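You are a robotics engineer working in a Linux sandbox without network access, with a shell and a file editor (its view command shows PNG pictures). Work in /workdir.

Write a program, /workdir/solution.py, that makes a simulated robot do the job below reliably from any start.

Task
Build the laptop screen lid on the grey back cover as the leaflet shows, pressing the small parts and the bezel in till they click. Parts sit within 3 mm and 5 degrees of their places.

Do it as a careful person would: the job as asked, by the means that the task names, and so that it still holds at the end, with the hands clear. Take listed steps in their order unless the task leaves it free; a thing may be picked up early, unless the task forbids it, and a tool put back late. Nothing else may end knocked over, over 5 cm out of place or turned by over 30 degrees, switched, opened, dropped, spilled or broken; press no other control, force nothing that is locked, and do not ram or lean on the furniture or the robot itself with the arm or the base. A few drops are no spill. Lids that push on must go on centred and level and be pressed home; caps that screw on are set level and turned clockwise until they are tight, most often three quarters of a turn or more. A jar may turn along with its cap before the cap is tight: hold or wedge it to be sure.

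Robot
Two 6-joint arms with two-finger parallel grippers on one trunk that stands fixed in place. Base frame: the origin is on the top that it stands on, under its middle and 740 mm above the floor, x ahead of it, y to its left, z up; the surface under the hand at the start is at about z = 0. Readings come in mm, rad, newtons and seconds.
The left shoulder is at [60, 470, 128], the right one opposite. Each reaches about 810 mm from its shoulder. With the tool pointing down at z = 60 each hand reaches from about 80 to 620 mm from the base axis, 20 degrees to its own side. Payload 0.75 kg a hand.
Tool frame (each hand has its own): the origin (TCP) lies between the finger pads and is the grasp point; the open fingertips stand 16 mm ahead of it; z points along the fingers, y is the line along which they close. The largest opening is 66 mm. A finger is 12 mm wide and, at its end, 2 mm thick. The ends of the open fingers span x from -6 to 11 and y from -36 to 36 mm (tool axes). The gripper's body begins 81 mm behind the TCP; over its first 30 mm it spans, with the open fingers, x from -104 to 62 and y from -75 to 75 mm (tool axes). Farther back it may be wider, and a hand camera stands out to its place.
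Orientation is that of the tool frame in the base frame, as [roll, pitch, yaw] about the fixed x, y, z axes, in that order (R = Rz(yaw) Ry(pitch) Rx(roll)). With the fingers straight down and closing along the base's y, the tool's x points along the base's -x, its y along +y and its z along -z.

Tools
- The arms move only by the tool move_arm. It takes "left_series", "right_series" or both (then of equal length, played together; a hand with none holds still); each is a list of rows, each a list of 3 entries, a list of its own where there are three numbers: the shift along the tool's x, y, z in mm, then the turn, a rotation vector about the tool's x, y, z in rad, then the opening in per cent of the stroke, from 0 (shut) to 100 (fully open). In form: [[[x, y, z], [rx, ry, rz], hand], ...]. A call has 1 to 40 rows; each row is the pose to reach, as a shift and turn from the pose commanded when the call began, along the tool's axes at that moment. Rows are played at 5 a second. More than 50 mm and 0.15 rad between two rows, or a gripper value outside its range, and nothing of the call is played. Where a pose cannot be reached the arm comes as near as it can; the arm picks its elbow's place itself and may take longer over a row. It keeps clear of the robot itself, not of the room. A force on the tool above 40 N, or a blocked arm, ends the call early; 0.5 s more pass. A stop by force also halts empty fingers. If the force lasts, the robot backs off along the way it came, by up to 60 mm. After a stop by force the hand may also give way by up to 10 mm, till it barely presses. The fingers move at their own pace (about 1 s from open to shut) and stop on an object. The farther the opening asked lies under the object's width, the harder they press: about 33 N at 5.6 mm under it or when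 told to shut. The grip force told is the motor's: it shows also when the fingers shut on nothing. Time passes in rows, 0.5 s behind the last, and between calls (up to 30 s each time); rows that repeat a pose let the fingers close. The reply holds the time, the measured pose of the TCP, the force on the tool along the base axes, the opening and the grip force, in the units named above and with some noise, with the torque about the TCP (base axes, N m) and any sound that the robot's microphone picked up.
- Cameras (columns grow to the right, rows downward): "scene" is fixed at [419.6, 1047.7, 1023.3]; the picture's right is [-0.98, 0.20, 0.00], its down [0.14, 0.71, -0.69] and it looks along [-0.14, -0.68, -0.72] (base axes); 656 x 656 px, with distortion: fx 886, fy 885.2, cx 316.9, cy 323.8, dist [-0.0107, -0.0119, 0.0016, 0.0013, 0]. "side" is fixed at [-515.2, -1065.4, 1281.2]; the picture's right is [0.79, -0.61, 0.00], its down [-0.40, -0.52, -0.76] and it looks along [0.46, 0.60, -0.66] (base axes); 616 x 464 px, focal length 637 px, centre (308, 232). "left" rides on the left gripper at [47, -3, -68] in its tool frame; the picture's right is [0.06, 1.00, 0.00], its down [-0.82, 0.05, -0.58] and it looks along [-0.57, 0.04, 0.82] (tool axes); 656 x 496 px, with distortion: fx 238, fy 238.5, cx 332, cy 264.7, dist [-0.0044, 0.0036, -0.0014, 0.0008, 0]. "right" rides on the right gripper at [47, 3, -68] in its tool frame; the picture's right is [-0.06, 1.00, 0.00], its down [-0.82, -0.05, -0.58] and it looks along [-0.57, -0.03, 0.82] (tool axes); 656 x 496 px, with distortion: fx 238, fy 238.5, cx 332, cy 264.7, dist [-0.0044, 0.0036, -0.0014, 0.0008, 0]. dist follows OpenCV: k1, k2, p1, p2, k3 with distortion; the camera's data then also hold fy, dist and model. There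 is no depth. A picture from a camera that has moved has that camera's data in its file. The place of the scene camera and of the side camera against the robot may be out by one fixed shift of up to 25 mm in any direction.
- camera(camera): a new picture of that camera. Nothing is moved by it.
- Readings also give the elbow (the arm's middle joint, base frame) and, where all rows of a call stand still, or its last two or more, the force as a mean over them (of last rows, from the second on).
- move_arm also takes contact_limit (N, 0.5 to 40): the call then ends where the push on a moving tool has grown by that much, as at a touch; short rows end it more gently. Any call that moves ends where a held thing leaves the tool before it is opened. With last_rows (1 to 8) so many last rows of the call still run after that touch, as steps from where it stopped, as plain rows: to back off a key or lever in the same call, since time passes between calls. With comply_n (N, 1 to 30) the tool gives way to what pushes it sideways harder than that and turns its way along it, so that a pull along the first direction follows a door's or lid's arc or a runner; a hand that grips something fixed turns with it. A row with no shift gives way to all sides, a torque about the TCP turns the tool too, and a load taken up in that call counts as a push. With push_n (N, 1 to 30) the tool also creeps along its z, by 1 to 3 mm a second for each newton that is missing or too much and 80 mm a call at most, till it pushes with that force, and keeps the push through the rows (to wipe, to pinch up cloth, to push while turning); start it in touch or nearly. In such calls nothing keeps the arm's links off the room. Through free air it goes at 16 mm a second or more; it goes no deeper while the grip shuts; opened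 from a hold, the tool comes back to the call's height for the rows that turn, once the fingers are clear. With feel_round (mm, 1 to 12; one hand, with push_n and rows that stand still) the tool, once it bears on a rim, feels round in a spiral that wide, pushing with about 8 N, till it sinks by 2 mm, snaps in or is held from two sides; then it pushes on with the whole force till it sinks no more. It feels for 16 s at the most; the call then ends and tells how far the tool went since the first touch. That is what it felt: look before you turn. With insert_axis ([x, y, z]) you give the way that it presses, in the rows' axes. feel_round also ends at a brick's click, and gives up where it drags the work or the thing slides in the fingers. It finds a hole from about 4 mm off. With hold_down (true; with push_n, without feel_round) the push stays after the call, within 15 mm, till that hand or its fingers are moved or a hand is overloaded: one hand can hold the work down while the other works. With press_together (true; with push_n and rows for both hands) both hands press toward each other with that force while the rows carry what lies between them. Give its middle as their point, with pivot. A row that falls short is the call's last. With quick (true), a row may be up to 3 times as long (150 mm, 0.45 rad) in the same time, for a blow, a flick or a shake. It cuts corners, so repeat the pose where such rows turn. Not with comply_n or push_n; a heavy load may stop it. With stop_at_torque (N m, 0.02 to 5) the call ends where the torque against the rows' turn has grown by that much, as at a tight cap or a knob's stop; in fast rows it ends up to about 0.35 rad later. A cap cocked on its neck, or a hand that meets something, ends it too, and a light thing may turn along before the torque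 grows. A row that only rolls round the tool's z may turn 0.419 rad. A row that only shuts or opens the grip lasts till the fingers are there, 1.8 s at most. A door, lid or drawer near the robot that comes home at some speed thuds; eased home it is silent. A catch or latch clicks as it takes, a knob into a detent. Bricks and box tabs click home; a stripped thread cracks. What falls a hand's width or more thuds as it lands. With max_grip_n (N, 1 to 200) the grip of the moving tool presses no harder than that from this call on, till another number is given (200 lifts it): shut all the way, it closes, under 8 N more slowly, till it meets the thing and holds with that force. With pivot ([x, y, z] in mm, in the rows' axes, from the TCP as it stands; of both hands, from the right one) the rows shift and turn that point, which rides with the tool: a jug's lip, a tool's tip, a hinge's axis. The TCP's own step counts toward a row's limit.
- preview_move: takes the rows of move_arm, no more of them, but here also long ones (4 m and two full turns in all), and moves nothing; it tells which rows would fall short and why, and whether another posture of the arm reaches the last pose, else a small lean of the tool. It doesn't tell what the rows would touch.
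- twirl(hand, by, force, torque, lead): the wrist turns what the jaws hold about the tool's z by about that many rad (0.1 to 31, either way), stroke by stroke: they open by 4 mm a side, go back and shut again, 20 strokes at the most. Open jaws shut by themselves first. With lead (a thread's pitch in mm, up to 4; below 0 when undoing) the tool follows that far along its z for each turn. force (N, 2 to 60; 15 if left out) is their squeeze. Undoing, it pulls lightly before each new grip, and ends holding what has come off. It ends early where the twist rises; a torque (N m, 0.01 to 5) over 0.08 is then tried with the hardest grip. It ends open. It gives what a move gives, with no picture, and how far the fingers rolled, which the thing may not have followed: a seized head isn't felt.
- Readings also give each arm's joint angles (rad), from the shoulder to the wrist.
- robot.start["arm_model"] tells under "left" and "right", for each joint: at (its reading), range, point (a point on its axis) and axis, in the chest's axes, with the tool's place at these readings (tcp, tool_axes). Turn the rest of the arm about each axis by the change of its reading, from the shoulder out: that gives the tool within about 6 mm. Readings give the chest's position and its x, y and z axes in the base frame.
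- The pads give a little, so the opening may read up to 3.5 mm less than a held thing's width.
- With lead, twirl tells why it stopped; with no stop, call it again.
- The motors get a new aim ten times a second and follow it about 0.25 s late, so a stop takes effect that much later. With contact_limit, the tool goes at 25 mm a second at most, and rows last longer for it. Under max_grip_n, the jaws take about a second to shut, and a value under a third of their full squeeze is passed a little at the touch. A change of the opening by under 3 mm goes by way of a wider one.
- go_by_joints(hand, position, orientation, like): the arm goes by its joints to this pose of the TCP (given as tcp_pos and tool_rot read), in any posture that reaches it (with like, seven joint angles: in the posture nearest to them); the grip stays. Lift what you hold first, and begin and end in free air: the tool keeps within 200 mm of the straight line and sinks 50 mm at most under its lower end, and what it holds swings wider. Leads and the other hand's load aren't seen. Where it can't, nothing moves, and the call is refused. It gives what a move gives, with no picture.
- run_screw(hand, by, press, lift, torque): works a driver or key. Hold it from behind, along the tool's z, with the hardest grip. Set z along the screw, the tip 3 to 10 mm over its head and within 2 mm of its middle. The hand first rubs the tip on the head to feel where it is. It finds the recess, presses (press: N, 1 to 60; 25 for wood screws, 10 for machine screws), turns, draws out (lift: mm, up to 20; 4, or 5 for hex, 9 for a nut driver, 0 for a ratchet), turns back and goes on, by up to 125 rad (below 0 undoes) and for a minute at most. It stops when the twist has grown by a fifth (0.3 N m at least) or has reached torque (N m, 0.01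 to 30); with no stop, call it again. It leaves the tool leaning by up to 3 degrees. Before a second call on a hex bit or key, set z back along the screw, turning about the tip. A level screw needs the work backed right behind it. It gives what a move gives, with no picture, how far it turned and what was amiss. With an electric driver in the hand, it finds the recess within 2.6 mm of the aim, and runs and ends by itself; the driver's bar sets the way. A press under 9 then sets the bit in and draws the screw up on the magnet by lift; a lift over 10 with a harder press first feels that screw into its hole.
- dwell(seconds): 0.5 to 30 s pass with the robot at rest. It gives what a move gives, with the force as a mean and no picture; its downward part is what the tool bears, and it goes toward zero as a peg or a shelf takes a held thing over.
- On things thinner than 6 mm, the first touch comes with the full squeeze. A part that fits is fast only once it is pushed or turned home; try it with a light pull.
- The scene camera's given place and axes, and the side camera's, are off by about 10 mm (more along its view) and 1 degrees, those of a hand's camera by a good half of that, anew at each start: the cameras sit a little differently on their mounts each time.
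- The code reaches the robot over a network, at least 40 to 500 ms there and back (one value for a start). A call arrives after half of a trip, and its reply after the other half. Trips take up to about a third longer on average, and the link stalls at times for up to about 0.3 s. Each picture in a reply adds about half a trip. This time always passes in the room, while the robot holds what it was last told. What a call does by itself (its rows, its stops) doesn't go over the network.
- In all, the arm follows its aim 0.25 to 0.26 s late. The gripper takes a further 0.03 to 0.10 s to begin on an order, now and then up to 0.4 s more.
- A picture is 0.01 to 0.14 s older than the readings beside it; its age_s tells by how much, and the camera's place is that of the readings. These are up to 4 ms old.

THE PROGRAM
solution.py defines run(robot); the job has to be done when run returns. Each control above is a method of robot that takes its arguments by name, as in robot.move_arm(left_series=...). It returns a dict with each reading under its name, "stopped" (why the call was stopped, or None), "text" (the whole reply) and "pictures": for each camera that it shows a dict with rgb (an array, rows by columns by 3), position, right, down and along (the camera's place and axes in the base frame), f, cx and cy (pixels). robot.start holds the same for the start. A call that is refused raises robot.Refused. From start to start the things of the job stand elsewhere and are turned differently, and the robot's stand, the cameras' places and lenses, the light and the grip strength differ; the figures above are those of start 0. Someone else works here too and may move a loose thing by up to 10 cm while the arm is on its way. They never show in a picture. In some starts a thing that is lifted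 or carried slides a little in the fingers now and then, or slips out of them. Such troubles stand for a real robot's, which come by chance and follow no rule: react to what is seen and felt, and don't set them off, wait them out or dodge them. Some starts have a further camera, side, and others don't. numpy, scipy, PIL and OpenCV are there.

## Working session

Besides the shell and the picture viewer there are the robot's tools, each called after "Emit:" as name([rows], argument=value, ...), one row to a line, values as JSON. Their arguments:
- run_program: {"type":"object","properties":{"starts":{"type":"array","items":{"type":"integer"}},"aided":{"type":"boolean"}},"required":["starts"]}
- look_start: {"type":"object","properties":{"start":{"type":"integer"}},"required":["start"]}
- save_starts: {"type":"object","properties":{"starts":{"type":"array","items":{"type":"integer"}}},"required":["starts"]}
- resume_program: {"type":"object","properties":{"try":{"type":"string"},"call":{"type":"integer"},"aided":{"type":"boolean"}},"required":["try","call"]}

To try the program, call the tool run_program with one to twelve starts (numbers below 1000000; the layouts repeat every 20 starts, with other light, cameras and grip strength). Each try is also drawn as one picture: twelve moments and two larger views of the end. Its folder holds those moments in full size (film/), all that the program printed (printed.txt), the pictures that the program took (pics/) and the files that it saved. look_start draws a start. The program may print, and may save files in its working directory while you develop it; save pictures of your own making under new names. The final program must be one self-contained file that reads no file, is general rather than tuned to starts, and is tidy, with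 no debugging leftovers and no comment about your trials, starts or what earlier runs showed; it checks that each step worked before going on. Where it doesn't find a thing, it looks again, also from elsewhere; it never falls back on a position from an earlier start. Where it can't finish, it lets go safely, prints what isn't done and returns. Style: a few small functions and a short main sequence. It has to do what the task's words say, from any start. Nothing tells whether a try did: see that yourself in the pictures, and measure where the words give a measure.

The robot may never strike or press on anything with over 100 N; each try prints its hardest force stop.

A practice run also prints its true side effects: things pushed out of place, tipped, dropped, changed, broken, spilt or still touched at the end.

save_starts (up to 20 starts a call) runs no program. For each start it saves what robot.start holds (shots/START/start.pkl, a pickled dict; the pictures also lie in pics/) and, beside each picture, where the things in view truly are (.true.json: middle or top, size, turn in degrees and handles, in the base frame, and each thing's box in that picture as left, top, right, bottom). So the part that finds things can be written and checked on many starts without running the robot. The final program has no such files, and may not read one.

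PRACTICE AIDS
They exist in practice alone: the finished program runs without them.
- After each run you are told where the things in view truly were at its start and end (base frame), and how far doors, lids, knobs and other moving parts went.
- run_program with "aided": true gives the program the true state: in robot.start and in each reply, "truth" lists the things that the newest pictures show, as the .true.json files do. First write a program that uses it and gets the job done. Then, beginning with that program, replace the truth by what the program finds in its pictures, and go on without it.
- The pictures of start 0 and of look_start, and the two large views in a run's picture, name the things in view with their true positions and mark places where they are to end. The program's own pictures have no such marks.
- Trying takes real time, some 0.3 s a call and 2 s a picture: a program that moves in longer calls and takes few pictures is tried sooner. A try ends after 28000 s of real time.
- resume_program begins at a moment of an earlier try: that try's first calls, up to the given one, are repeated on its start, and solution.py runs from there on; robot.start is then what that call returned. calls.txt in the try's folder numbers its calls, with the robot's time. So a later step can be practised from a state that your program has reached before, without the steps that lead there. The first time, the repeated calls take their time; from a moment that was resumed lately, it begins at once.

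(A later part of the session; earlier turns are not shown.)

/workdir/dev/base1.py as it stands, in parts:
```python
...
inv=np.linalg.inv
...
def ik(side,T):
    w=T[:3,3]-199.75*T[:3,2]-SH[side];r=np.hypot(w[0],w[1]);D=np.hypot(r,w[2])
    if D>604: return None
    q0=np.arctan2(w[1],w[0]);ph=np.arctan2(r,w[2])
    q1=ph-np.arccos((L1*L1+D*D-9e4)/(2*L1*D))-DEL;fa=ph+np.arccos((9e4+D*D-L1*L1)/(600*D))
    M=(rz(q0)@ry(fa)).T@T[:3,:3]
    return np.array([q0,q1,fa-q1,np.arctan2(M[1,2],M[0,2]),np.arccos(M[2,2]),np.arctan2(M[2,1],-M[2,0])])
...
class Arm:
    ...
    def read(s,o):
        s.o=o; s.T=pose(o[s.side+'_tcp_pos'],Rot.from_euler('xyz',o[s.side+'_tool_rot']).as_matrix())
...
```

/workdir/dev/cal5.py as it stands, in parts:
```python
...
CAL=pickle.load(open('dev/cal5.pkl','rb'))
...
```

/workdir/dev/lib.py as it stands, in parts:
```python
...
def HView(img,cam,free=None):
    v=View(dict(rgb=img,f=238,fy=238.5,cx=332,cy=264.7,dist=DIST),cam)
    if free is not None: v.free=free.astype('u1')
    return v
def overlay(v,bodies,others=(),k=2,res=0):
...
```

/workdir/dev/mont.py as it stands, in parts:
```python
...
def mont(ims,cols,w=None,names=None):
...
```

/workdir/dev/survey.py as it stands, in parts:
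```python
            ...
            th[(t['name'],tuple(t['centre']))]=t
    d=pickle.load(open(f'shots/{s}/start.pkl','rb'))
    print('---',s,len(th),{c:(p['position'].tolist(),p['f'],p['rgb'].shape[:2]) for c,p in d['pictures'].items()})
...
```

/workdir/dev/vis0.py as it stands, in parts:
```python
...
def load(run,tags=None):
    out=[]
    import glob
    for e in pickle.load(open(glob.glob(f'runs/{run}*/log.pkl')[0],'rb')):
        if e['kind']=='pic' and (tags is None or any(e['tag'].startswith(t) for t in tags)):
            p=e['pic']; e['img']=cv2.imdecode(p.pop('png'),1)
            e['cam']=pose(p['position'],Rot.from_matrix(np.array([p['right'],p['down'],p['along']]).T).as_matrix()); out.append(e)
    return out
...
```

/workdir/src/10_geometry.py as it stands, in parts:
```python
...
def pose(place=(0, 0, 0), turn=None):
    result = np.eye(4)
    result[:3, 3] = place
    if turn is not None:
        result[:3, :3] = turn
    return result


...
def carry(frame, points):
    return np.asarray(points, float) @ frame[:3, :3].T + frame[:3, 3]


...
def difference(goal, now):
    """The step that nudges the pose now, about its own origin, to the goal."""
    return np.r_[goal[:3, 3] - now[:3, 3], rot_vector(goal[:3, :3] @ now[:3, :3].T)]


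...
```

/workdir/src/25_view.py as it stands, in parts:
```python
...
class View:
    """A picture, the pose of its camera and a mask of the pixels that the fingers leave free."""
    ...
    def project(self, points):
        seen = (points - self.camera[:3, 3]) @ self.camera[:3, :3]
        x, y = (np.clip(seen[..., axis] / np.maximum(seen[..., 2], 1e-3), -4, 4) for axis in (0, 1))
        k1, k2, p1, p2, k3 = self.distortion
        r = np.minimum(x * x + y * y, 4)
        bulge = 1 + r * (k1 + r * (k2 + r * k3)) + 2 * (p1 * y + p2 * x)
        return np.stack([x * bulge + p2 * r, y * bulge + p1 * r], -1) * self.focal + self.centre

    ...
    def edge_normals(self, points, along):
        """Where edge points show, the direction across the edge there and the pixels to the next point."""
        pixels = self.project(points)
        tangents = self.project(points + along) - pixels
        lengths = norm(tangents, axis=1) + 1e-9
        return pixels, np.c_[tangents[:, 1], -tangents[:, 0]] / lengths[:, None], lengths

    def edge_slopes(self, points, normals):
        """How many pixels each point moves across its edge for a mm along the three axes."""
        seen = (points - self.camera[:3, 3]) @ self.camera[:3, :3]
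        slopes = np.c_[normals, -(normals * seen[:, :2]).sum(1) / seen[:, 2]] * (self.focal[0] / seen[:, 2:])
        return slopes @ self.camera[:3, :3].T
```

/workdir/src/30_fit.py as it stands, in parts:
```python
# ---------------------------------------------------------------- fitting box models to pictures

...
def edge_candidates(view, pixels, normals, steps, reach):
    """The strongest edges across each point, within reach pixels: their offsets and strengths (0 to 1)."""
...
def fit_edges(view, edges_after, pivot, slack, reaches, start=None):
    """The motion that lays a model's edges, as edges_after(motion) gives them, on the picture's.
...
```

View /workdir/view/a.png

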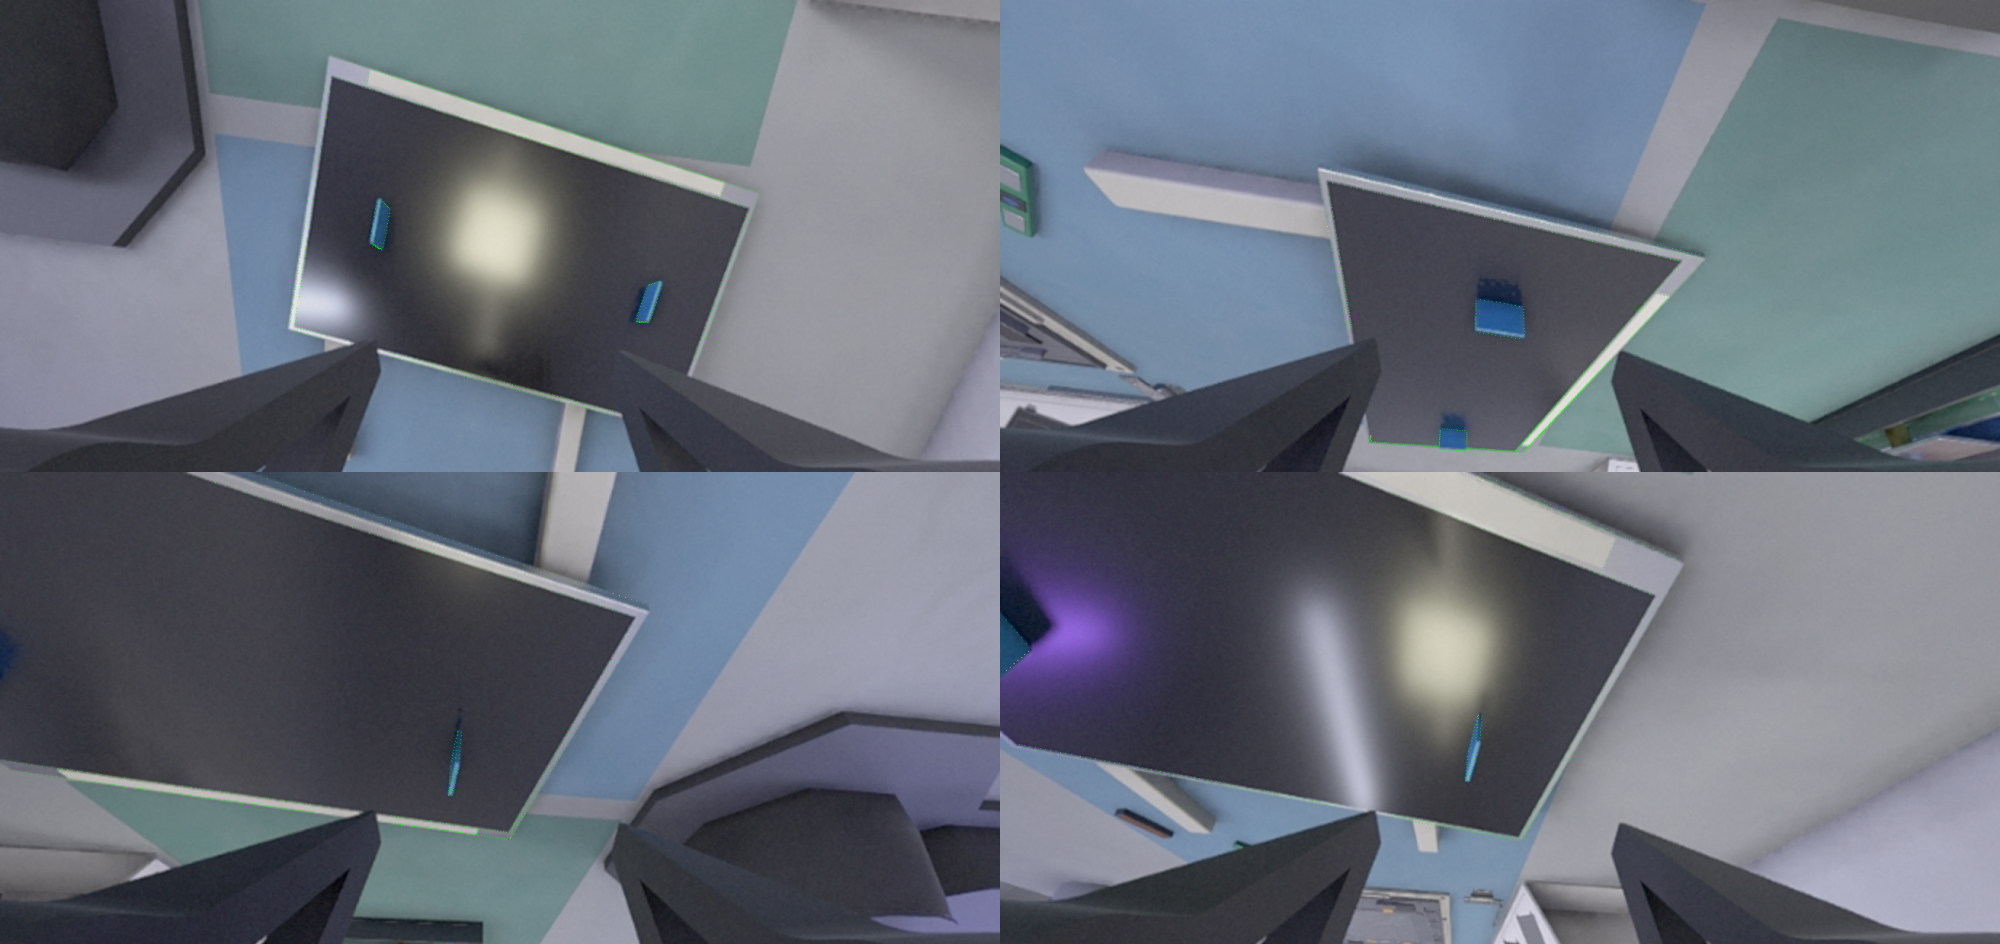

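```bash
cd /workdir
cat > dev/m_finger.py <<'EOF'
from cal5 import *
from scipy.optimize import least_squares
def verts(p):
    A=[p[0],p[1],-30];B=[p[2],p[3],16];C=[p[2],0,16];D=[p[4],0,16];E=[p[5],0,-50]
    W0=[p[6],0,-38];W1=[p[7],0,-47.5];W2=[p[8],0,-49];W3=[p[9],0,-55];W4=[23,0,p[10]];W5=[15,0,p[10]]
    return np.array([[A,B],[C,D],[D,E],[W1,W0],[W3,W2],[W5,W4],[[p[11],18,p[12]],[p[11],11,p[12]]]],float)
def edges(p,width,M=np.eye(4)):
    P=[];D=[];N=[];L=verts(p)
    if width<60: L=L[[0,1,2,6]]
    for s in(-1,1):
        for i,(a,b) in enumerate((L+[0,width/2,0])*[1,s,1]):
            if s<0:a,b=b,a
            n=16;P+=list(a+np.linspace(.1,.9,n)[:,None]*(b-a));D+=[(b-a)/n]*n;N+=[2*i+(s>0)]*n
    return Edges(carry(M,P),np.array(D)@M[:3,:3].T,np.zeros((len(P),3)),np.ones(len(P)),np.array(N))
p=np.array([19.5,17,8.5,1.5,-1.3,-11.5,14,16.8,17.5,23,-59.5,30,-53]);I=[]
NOM={'left':pose([47.1,-3,-68.7],CAL['left'][1][:3,:3]),'right':pose([47.1,3,-68.7],CAL['right'][1][:3,:3])}
for e in load('005',['fingers']):
    w=e['o'][e['side']+'_width']
    if w>20: I.append([HView(e['img'],NOM[e['side']]),w])
for side in NOM: I.append([HView(np.mean([e['img'] for e in load('005',['cover']) if e['side']==side],0).astype('u1'),NOM[side]),66])
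for s in range(20):
    d=pickle.load(open(f'shots/{s}/start.pkl','rb'))
    for side in NOM: I.append([HView(d['pictures'][side]['rgb'],NOM[side]),66])
rng=np.random.default_rng(0);slack=np.array([5,5,5,.015,.015,.015])
for i in I:
    v,w=i;r=max((fit_edges(v,lambda M:edges(p,w,M),v.camera[:3,3],slack,(30,15,8,4),rng.normal(0,.7,6)*slack) for k in range(16)),key=lambda r:r.score);i+=[r.motion,r.score]
for it in range(8):
    H=np.eye(len(p))*1;b=np.zeros(len(p));blur=2.5 if it<4 else .8
    for i in I:
        v,w,M,_=i;c=v.camera[:3,3];st=difference(M@pose(c),pose(c))
        r=fit_edges(v,lambda M:edges(p,w,M),c,slack,(8,4),st);M=i[2]=r.motion;i[3]=r.score;st=difference(M@pose(c),pose(c))
        e=edges(p,w,M);u,n,_=v.edge_normals(e.points,e.along);o,s_=edge_candidates(v,u,n,e.colour_steps,8);lk=s_*np.exp(-.5*(o/blur)**2);t=lk.sum(1)+1e-12;wt=t/(t+.1)*.3;er=(lk*o).sum(1)/t
        sl=v.edge_slopes(e.points,n);J=np.c_[sl,np.cross(e.points-c,sl)];G=np.array([((edges(p+.01*d,w,M).points-e.points)*sl).sum(1)/.01 for d in np.eye(len(p))]).T
        Pi=np.diag(1/slack**2);Hj=J.T@(J*wt[:,None])+Pi;A=np.linalg.solve(Hj,J.T@(G*wt[:,None]));H+=G.T@((G-J@A)*wt[:,None]);b+=G.T@(wt*er)-A.T@(J.T@(wt*er)-Pi@st)
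    p=p+np.linalg.solve(H,b);print(p,np.mean([i[3] for i in I]))
R=np.array([np.r_[difference(inv(M)@v.camera,v.camera)*[1,1,1,1e3,1e3,1e3],s] for v,w,M,s in I]);print(R[:22]);print(R[10:].mean(0),R[10:].std(0))
ims=[]
for v,w,M,s in[I[k] for k in(2,8,10,13)]: ims.append((255*(overlay(v,edges(p,w,M),k=1)[190:]/255.)**.6).astype('u1'))
wr('a',mont(ims,2,984))
EOF
python3 dev/m_finger.py
```

```text
[ 19.56  15.13   8.09   1.21  -1.83 -12.59  13.28  15.99  16.95  22.79 -59.11  30.27 -53.32] 0.5530692127912287
[ 19.31  14.55   7.84   0.62  -2.29 -13.2   12.8   15.48  16.55  22.45 -58.99  30.27 -53.38] 0.574307753963209
[ 19.02  14.31   7.65   0.1   -2.66 -13.6   12.43  15.1   16.23  22.15 -58.92  30.31 -53.53] 0.5719031580887374
[ 18.8   14.26   7.53  -0.3   -2.89 -13.87  12.17  14.83  15.99  21.87 -58.92  30.59 -53.78] 0.5730527318659195
[ 18.41  14.56   7.57  -0.7   -3.05 -14.12  12.04  14.63  15.92  21.77 -58.71  30.74 -53.84] 0.5719660231896986
[ 18.22  14.62   7.55  -0.94  -3.18 -14.33  11.89  14.46  15.86  21.71 -58.56  30.87 -53.96] 0.5793036155331517
[ 18.09  14.65   7.5   -1.15  -3.32 -14.46  11.78  14.35  15.81  21.64 -58.49  31.06 -54.15] 0.5796160277068353
[ 18.01  14.71   7.49  -1.34  -3.39 -14.55  11.71  14.27  15.76  21.58 -58.46  31.1  -54.32] 0.5767571871382082
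[[  3.46   3.56  -4.16   4.91  -8.2   12.1    0.62]
 [  1.94   3.16  -4.89   1.17   8.69  10.93   0.54]
 [  1.77   1.96  -3.28  -7.21  -1.62   2.93   0.45]
 [  3.42  -1.06  -4.5   -3.18   1.87 -17.33   0.6 ]
 [  2.56  -0.54  -4.9  -10.15   9.28  -4.27   0.47]
 [  0.93   3.25  -4.68  23.94  20.28  10.     0.47]
 [  2.51   2.02  -4.6   -9.87   5.12   6.79   0.74]
 [  3.38  -1.11  -4.52  -3.75   2.8  -17.88   0.66]
 [ -1.52   1.84  -3.92   8.89   0.46   7.51   0.69]
 [  1.15  -2.99  -1.89   0.17   5.3   -4.12   0.68]
 [ -4.42  -0.38   3.29  -3.78   1.37  10.72   0.51]
 [  0.03  -6.92  -2.78   8.35   0.85  13.85   0.63]
 [ -6.05   1.4    7.29  -1.66  -5.36  -0.52   0.52]
 [ -2.62   1.71   5.35 -25.94   1.73 -10.01   0.55]
 [ -4.33   5.8   -3.12  -8.91 -16.51 -10.12   0.66]
 [  8.6   -0.55  -1.63   1.76 -24.59  -4.28   0.29]
 [  1.54  -1.75   0.84   2.04   6.     9.81   0.58]
 [ -2.19  -3.04   0.9    3.81  -4.43  -4.05   0.53]
 [  2.43   2.04  -4.55  -9.89   4.77   6.73   0.72]
 [  3.4   -1.07  -4.51  -3.38   2.38 -17.39   0.66]
 [  0.84  -2.64   1.3   11.89   7.43   0.89   0.59]
 [  1.57  -0.77   1.92  -1.58  20.57  -5.63   0.52]]
[-0.49 -0.01 -0.16 -1.19 -1.34 -0.79  0.57] [3.85 2.84 5.12 9.7  9.59 9.68 0.1 ]Traceback (most recent call last):
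  File "/workdir/dev/m_finger.py", line 38, in <module>
    for v,w,M,s in[I[k] for k in(2,8,10,13)]: ims.append((255*(overlay(v,edges(p,w,M),k=1)[190:]/255.)**.6).astype('u1'))
                                                               ~~~~~~~^^^^^^^^^^^^^^^^^^^^
  File "/workdir/dev/lib.py", line 17, in overlay
    im[int(round(p[1])),int(round(p[0]))]=(0,255,0) if good else (255,255,0)
    ~~^^^^^^^^^^^^^^^^^^^^^^^^^^^^^^^^^^^
IndexError: index 848 is out of bounds for axis 1 with size 656
```

View /workdir/view/a.png

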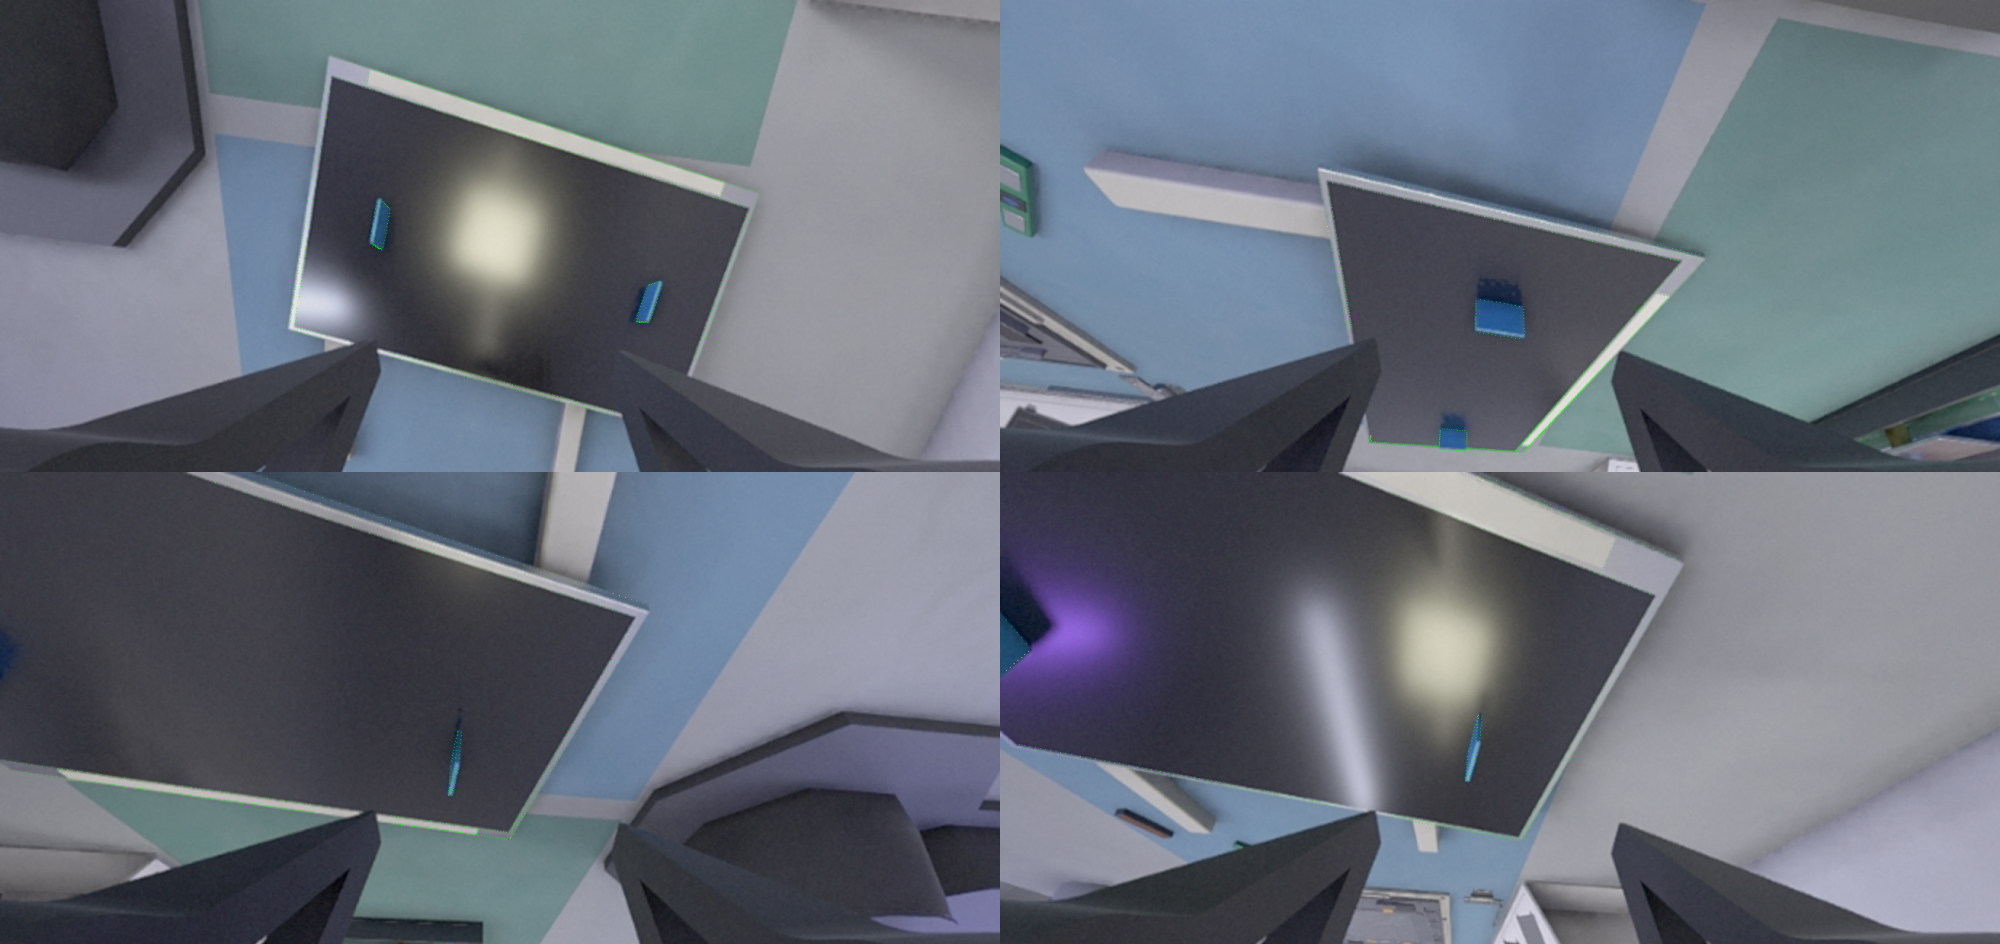

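```bash
cd /workdir && python3 - <<'EOF'
s=open('dev/m_finger.py').read()
s=s.replace(",[[p[11],18,p[12]],[p[11],11,p[12]]]]","]").replace("L=L[[0,1,2,6]]","L=L[:3 if width>20 else 1]").replace("p=np.array([19.5,17,8.5,1.5,-1.3,-11.5,14,16.8,17.5,23,-59.5,30,-53])","p=np.array([18.3,14.6,7.3,1,-3.3,-14.4,11.7,14.3,15.8,21.6,-58.5])")
s=s.replace("if w>20: I.append","I.append").replace("for k in range(16)","for k in range(10)")
s=s.replace("""    for i in I:
        v,w,M,_=i;c=""","""    for k,i in enumerate(I):
        v,w,M,_=i
        if k<10:
            M=i[2]=I[10+k//5][2];e=edges(p,w,M);u,n,_=v.edge_normals(e.points,e.along);o,s_=edge_candidates(v,u,n,e.colour_steps,16);lk=s_*np.exp(-.5*(o/blur/3)**2);t=lk.sum(1)+1e-12;wt=t/(t+.1)*.5;er=(lk*o).sum(1)/t
            sl=v.edge_slopes(e.points,n);G=np.array([((edges(p+.01*d,w,M).points-e.points)*sl).sum(1)/.01 for d in np.eye(len(p))]).T;H+=G.T@(G*wt[:,None]);b+=G.T@(wt*er)
            if it==11: print(w,er.reshape(-1,2,8).mean(2).ravel())
            continue
        c=""").replace("range(8):","range(12):").replace("print(R[:22])","print(R[10:12])")
a=s.index("ims=[]")
s=s[:a]+'''ims=[]
HULLS=[[(7.5,0,16),(7.5,2,16),(-3.5,0,16),(22,20,-45),(22,0,-45),(-15.5,0,-58),(-15.5,20,-58)],
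 [(x,y,z) for y in(0,17) for x,z in((22,-43),(28.5,-51),(30.5,-55),(29,-60),(24,-62),(-15,-62))],[(x,y,z) for y in(0,17) for x,z in((24,-60),(24,-70),(-6,-60),(-6,-70))]]
for v,w,M,s in[I[k] for k in(2,3,9,10,12,17)]:
    im=(255*(overlay(v,edges(p,w,M),k=1)/255.)**.6).astype('u1')
    for h in HULLS:
        for sg in(-1,1): cv2.polylines(im,[cv2.convexHull(v.project(carry(M,(np.array(h)+[0,w/2,0])*[1,sg,1])).round().astype('i4'))],1,(255,0,0))
    ims.append(im[190:])
wr('a',mont(ims,2,984))
'''
open('dev/m_finger.py','w').write(s)
EOF
python3 dev/m_finger.py
```

```text
[ 16.54  19.59   7.48  -0.34  -3.16 -14.74  11.42  13.93  15.39  21.18 -58.45] 0.6412648774993615
[ 15.64  22.3    7.62  -0.93  -3.13 -14.87  11.35  13.83  15.31  21.08 -58.44] 0.6386089136196227
[ 15.02  23.5    7.62  -1.07  -3.23 -15.2   11.09  13.55  15.05  20.77 -58.39] 0.6360568962409989
[ 14.67  24.18   7.49  -0.84  -3.32 -15.34  10.98  13.39  14.93  20.62 -58.39] 0.6353677601639359
[ 15.34  21.67   6.99   0.77  -3.33 -15.3   11.07  13.51  15.01  20.71 -58.4 ] 0.6324558035016851
[ 15.66  20.41   6.79   1.43  -3.35 -15.34  11.05  13.49  14.98  20.66 -58.41] 0.6443937505401919
[ 15.81  20.01   6.79   1.46  -3.33 -15.28  11.1   13.54  15.02  20.7  -58.42] 0.6474501554617723
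[ 15.83  19.88   6.77   1.44  -3.34 -15.29  11.09  13.53  15.01  20.69 -58.42] 0.6493434040102244
[ 15.86  19.87   6.8    1.41  -3.32 -15.24  11.12  13.57  15.03  20.71 -58.44] 0.6498787318761183
[ 15.86  19.85   6.79   1.39  -3.34 -15.24  11.11  13.57  15.03  20.72 -58.44] 0.6498919533972136
[ 15.89  19.85   6.81   1.37  -3.31 -15.21  11.14  13.59  15.04  20.73 -58.46] 0.6502640635065636
66.0 [-0.19 -0.38 -0.85 -0.88 -0.36 -0.4   0.91 -0.03 -0.25 -0.02  1.59 -0.37  0.36  0.32 -0.44 -0.62 -0.16 -0.44  1.13  2.54  1.01  4.25  0.06 -0.63]
46.0 [-0.36 -0.27 -0.84 -0.61  2.62  0.85 -0.08  0.04 -0.17 -0.39  1.17  2.73]
26.0 [-0.45 -0.43 -0.75 -0.55  3.24  1.14 -0.63 -0.22  0.12 -0.17  2.41  2.91]
13.0 [-0.51 -0.69 -1.07 -0.53]
0.0 [0.91 1.04 0.24 0.56]
66.0 [ 0.35  1.02 -0.24 -0.41 -0.65 -1.22  0.07 -0.21  0.13  0.26  1.66  0.83 -0.67 -0.43 -1.58 -1.76 -0.89 -0.75  0.69  0.49  0.32  0.12  0.11  1.1 ]
46.0 [-0.33  0.23  0.26  0.66  2.69  1.65 -0.23 -0.33 -1.18 -1.55 -0.13  3.  ]
26.0 [-0.39 -0.46  0.68  0.65  2.66  3.03 -0.23 -0.15 -0.59 -1.08  1.1   0.13]
13.0 [-0.83 -1.54 -0.38 -0.16]
0.0 [-0.07 -0.05  1.01  1.69]
[ 15.88  19.86   6.81   1.33  -3.32 -15.2   11.14  13.59  15.04  20.73 -58.46] 0.6497935683345919
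[[  1.34   2.06  -5.02  -9.55  19.7    7.25   0.8 ]
 [  2.17  -1.1   -4.99  -3.62  18.84 -17.91   0.75]]
[-0.85 -0.04 -1.23 -1.39 10.58  1.01  0.64] [ 3.32  2.82  4.56  9.7  13.01 14.04  0.15]Traceback (most recent call last):
  File "/workdir/dev/m_finger.py", line 47, in <module>
    im=(255*(overlay(v,edges(p,w,M),k=1)/255.)**.6).astype('u1')
             ~~~~~~~^^^^^^^^^^^^^^^^^^^^
  File "/workdir/dev/lib.py", line 17, in overlay
    im[int(round(p[1])),int(round(p[0]))]=(0,255,0) if good else (255,255,0)
    ~~^^^^^^^^^^^^^^^^^^^^^^^^^^^^^^^^^^^
IndexError: index 656 is out of bounds for axis 1 with size 656
```

```bash
cd /workdir && sed -i 's/^        im\[int(round(p\[1\]))/        if 0<=p[0]<im.shape[1]-1 and 0<=p[1]<im.shape[0]-1: im[int(round(p[1]))/' dev/lib.py && python3 - <<'EOF'
s=open('dev/m_finger.py').read()
s=s.replace("C=[p[2],0,16];D=[p[4],0,16];E=[p[5],0,-50]","C=[p[2],p[12],16];D=[p[4],p[12],16];E=[p[5],p[11],-50]").replace("W0=[p[6],0,-38];W1=[p[7],0,-47.5];W2=[p[8],0,-49];W3=[p[9],0,-55];W4=[23,0,p[10]];W5=[15,0,p[10]]","k=p[11];W0=[p[6],k*.76,-34];W1=[p[7],k*.9,-44];W2=[p[8],k*.94,-46];W3=[p[9],k*1.03,-52];W4=[17,k*1.1,p[10]];W5=[9,k*1.1,p[10]]")
s=s.replace("p=np.array([18.3,14.6,7.3,1,-3.3,-14.4,11.7,14.3,15.8,21.6,-58.5])","p=np.array([16.5,20,7.3,1.4,-3,-20,8,10.5,12,18,-57,3.5,0])")
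open('dev/m_finger.py','w').write(s)
EOF
python3 dev/m_finger.py
```

```text
[ 15.44  23.24   7.41   0.29  -2.91 -24.76   6.95   9.18  11.31  17.03 -56.13   5.25  -0.11] 0.6108534198595121
[ 14.67  25.34   7.5   -0.39  -2.99 -27.38   6.4    8.36  10.79  16.42 -55.61   6.31  -0.13] 0.6667939938489604
[ 14.09  26.24   7.48  -0.63  -3.06 -28.79   5.87   7.71  10.29  15.84 -55.33   6.78  -0.15] 0.7177146510358353
[ 13.69  26.79   7.48  -0.73  -3.07 -29.61   5.53   7.31  10.01  15.51 -55.14   7.03  -0.18] 0.72460956147939
[ 14.41  24.11   7.14   0.32  -3.15 -28.7    5.87   7.78  10.23  15.78 -55.34   6.71  -0.21] 0.7193395446459923
[ 14.84  22.4    6.86   1.1   -3.18 -28.64   5.88   7.73  10.2   15.72 -55.36   6.61  -0.23] 0.7498479803818182
[ 15.09  21.82   6.79   1.14  -3.25 -28.45   5.96   7.84  10.28  15.83 -55.39   6.58  -0.21] 0.75193909099442
[ 15.1   21.66   6.74   1.1   -3.3  -28.43   5.94   7.81  10.26  15.8  -55.39   6.54  -0.22] 0.7543637357964955
[ 15.19  21.51   6.73   1.05  -3.33 -28.33   5.99   7.87  10.3   15.87 -55.41   6.53  -0.21] 0.7541326128488699
[ 15.17  21.48   6.72   0.95  -3.38 -28.33   5.97   7.85  10.29  15.86 -55.4    6.52  -0.22] 0.755522052369701
[ 15.19  21.47   6.72   0.91  -3.4  -28.28   5.99   7.88  10.31  15.89 -55.41   6.51  -0.21] 0.7549254382525544
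66.0 [-0.09 -0.65  0.18  0.22 -0.25  0.12  0.9  -0.08 -0.21 -0.03  1.34 -0.27 -0.07  0.19 -0.05 -0.14  0.07 -0.15  1.73  2.17  0.42  2.94 -0.21 -0.19]
46.0 [-0.31 -0.87  0.18  0.41 -0.21  0.05 -0.23  0.1   0.13 -0.09  0.16  0.25]
26.0 [-0.5  -0.44 -0.03  0.23  0.04  0.17 -0.34 -0.06  0.35  0.12  0.22  0.69]
13.0 [-0.65 -0.58 -0.46 -0.24]
0.0 [0.75 1.32 1.2  0.99]
66.0 [ 0.05  0.17 -0.   -0.4  -0.33 -1.27  0.19  0.11  0.15  0.2   1.33  0.44 -0.77 -0.16 -0.06 -0.41 -0.64 -0.79  0.55  0.64  0.27  0.22  0.17  1.68]
46.0 [-0.18 -0.02  0.29  0.55  0.53  0.4  -0.58 -0.16  0.07 -0.28 -0.37 -0.46]
26.0 [-0.11 -0.63  0.52  0.42  0.95  0.64 -0.63 -0.27  0.42  0.05 -0.15 -0.9 ]
13.0 [-0.3  -0.6  -0.64 -0.4 ]
0.0 [0.54 0.87 1.16 1.23]
[ 15.17  21.47   6.7    0.85  -3.43 -28.31   5.96   7.86  10.31  15.88 -55.39   6.51  -0.22] 0.7554238078131524
[[  1.73   1.43  -4.99 -12.39  12.54   2.85   0.93]
 [  2.77   0.24  -4.8    2.17   8.32  -8.31   0.9 ]]
[-1.06 -0.17 -0.83 -2.82  8.32  0.03  0.75] [ 4.01  3.01  5.42 11.62 12.26  9.4   0.15]
```

View /workdir/view/a.png

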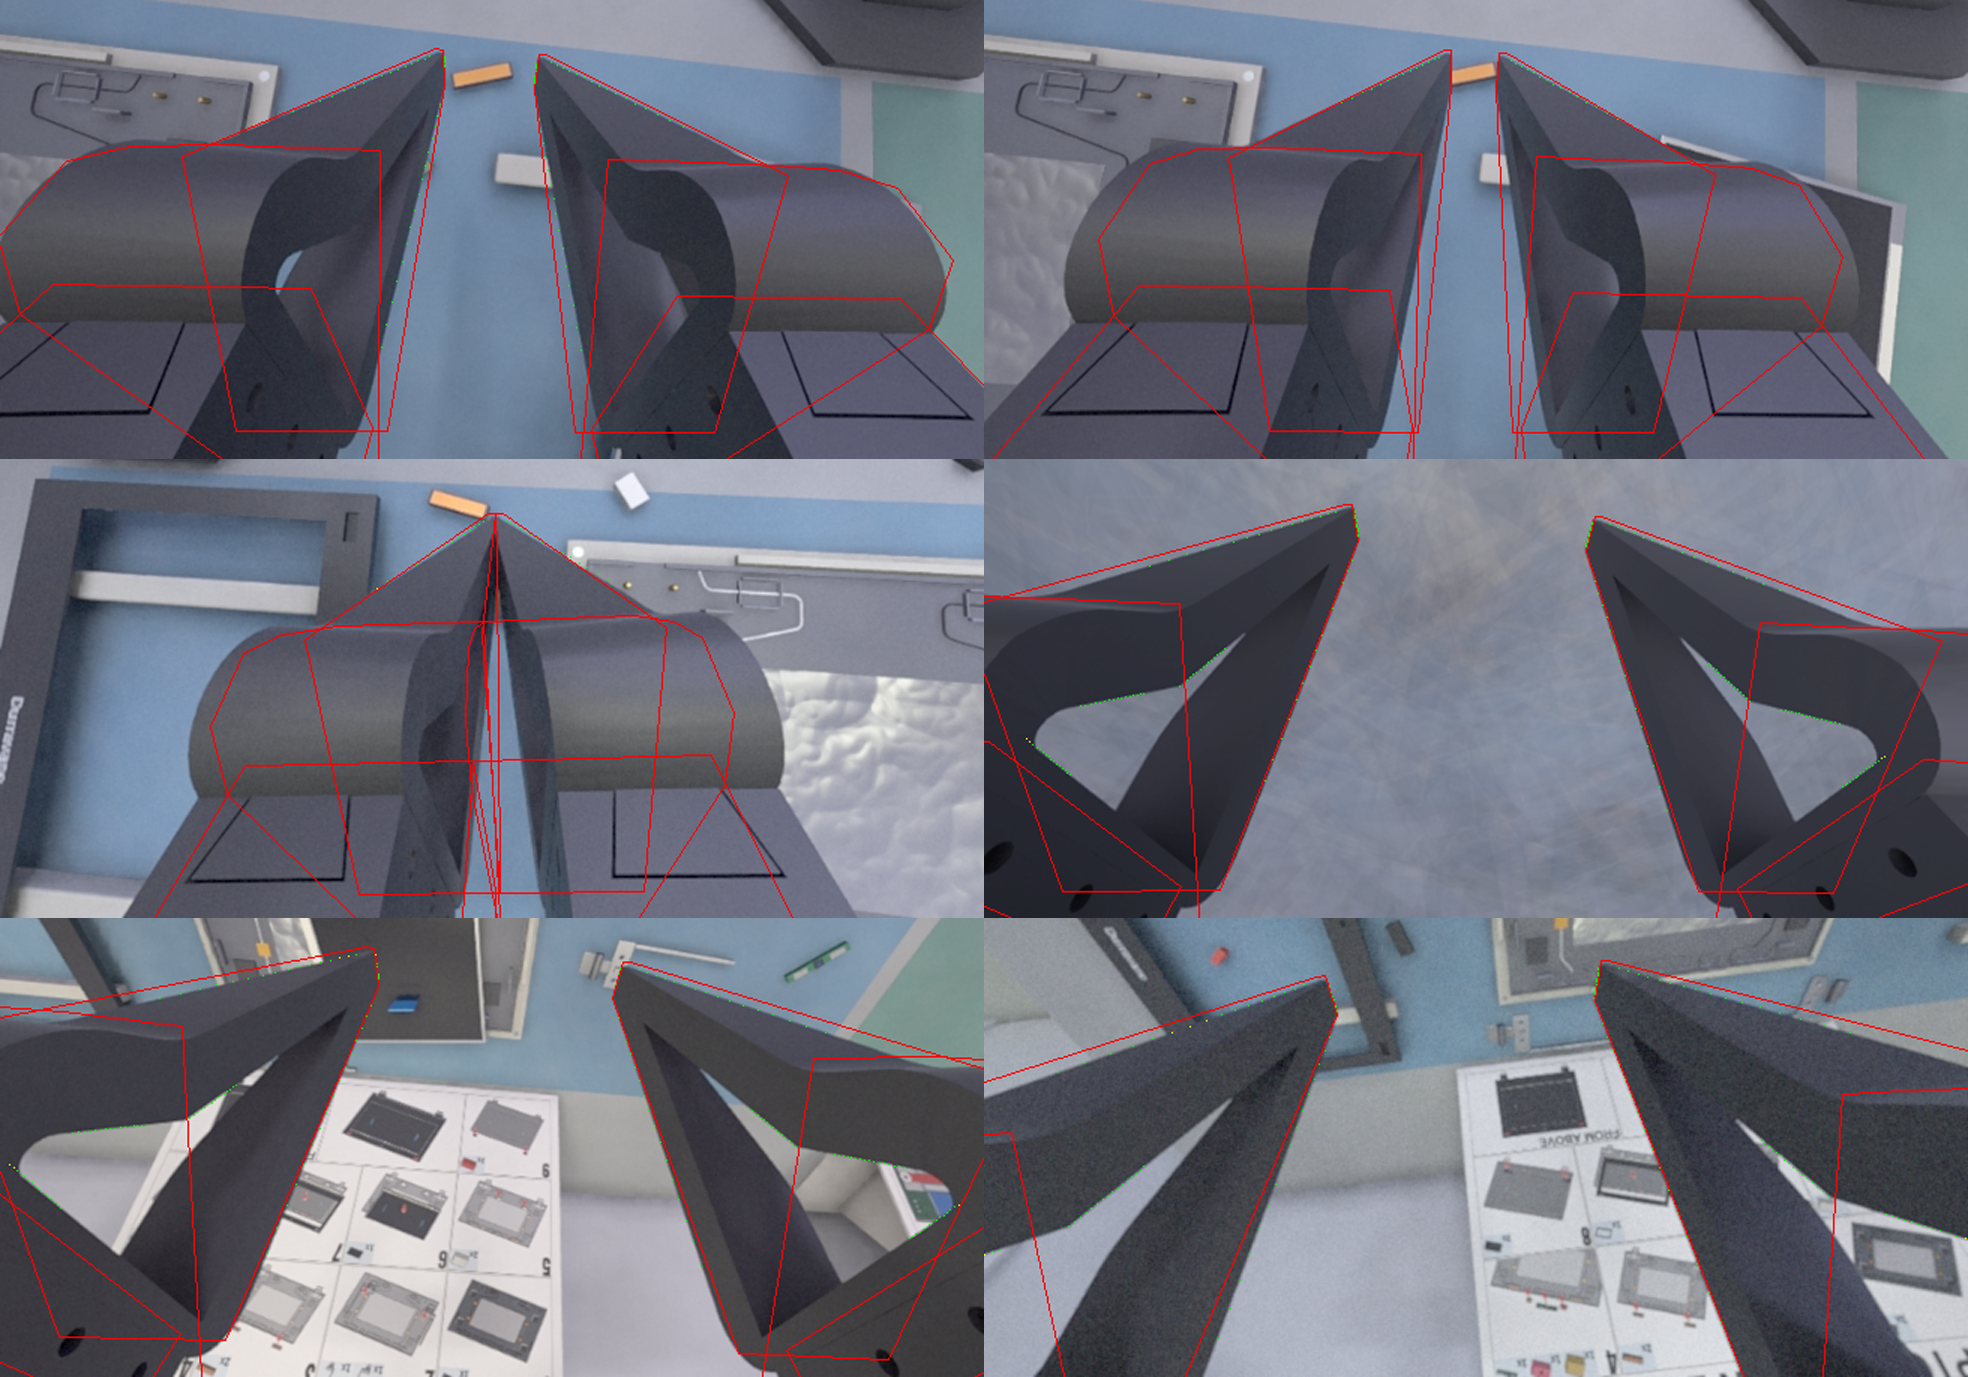

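```bash
cd /workdir
cat > dev/t.py <<'EOF'
from cal5 import *
for run in('005_start5','007_start5','007_start28','009_start5'):
  for side in('left','right'):
    L=[e for e in pickle.load(open(f'runs/{run}/log.pkl','rb')) if e['kind']=='move' and e['side']==side and e['tag']!='press']
    if len(L)<10: continue
    C=np.array([ik(side,e['C']) for e in L]);Q=np.array([ik(side,e['T']) for e in L]);D=np.diff(Q,axis=0);Q=Q[1:];C=C[1:]
    up=np.sin(Q[:,1]+DEL);fo=np.sin(Q[:,1]+Q[:,2]);print(run,side,len(L),up.min(),up.max())
    for j in range(6):
        m=abs(D[:,j])>.01;s=np.sign(D[:,j]);g=[up*0+1,up+.5*fo,fo,up*0+1,up*0+1,up*0+1][j]
        A=(np.c_[g,-s,-s*g] if j==1 else np.c_[g,-s])[m];y=(Q-C)[m,j]*1e3
        if m.sum()>5: x=np.linalg.lstsq(A,y)[0];print('   ',j,m.sum(),x,round((y-A@x).std(),1),end='')
    print()
ims=[]
for s in(0,2,3,4,6,7,8,9,10,16):
    d=pickle.load(open(f'shots/{s}/start.pkl','rb'))
    for c in('scene',):
        p=d['pictures'][c];v=View(p,pose(p['position'],np.array([p['right'],p['down'],p['along']]).T));im=v.rgb.copy()
        for z in range(0,500,50):
            for x in(0,-100,-200): cv2.circle(im,tuple(v.project(np.array([x,0,z])).astype(int)),2,(255,255,0),-1)
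        ims.append(im)
wr('a',mont(ims,5,400))
EOF
python3 dev/t.py
```

```text
005_start5 left 147 -0.1573558394104737 0.9158506482395558
    0 35 [0.16 3.76] 3.3    1 31 [16.88  4.76  6.26] 6.3    2 36 [12.32  5.58] 8.5    3 49 [0.42 3.34] 3.3    4 47 [-0.6   2.51] 4.5    5 44 [-0.66  4.45] 4.0
005_start5 right 147 -0.21231883404142624 0.9338943440246532
    0 35 [-0.55  2.93] 3.4    1 34 [17.11 13.51 -1.85] 5.2    2 35 [10.01  6.19] 9.4    3 45 [0.34 2.33] 2.4    4 51 [-1.43  2.85] 5.7    5 49 [-1.01  4.04] 4.4
007_start5 right 137 -0.0713319209797121 0.8244603112889816
    0 46 [1.42 2.9 ] 3.9    1 46 [20.52 -2.26 15.71] 5.1    2 54 [9.35 8.16] 7.8    3 23 [0.4  1.39] 2.5    4 55 [-0.57  1.64] 5.2    5 49 [1.3  6.06] 4.2
007_start28 right 137 -0.08929669813724188 0.8119995954810567
    0 46 [-10.71   2.86] 9.2    1 49 [ 0.89 -5.97 17.32] 10.6    2 53 [32.4  14.68] 15.3    3 22 [-1.82  1.2 ] 2.1    4 49 [-4.38  3.25] 8.5    5 49 [10.5   6.96] 8.5
009_start5 left 46 -0.6409628217497213 0.8311220062114442
    0 17 [-0.91  5.3 ] 4.6    1 31 [17.72  6.58  5.74] 5.5    2 38 [11.08  7.21] 11.3    3 21 [0.52 5.69] 5.4    4 38 [-1.2  2.6] 6.2    5 34 [-2.69  5.7 ] 6.6
```

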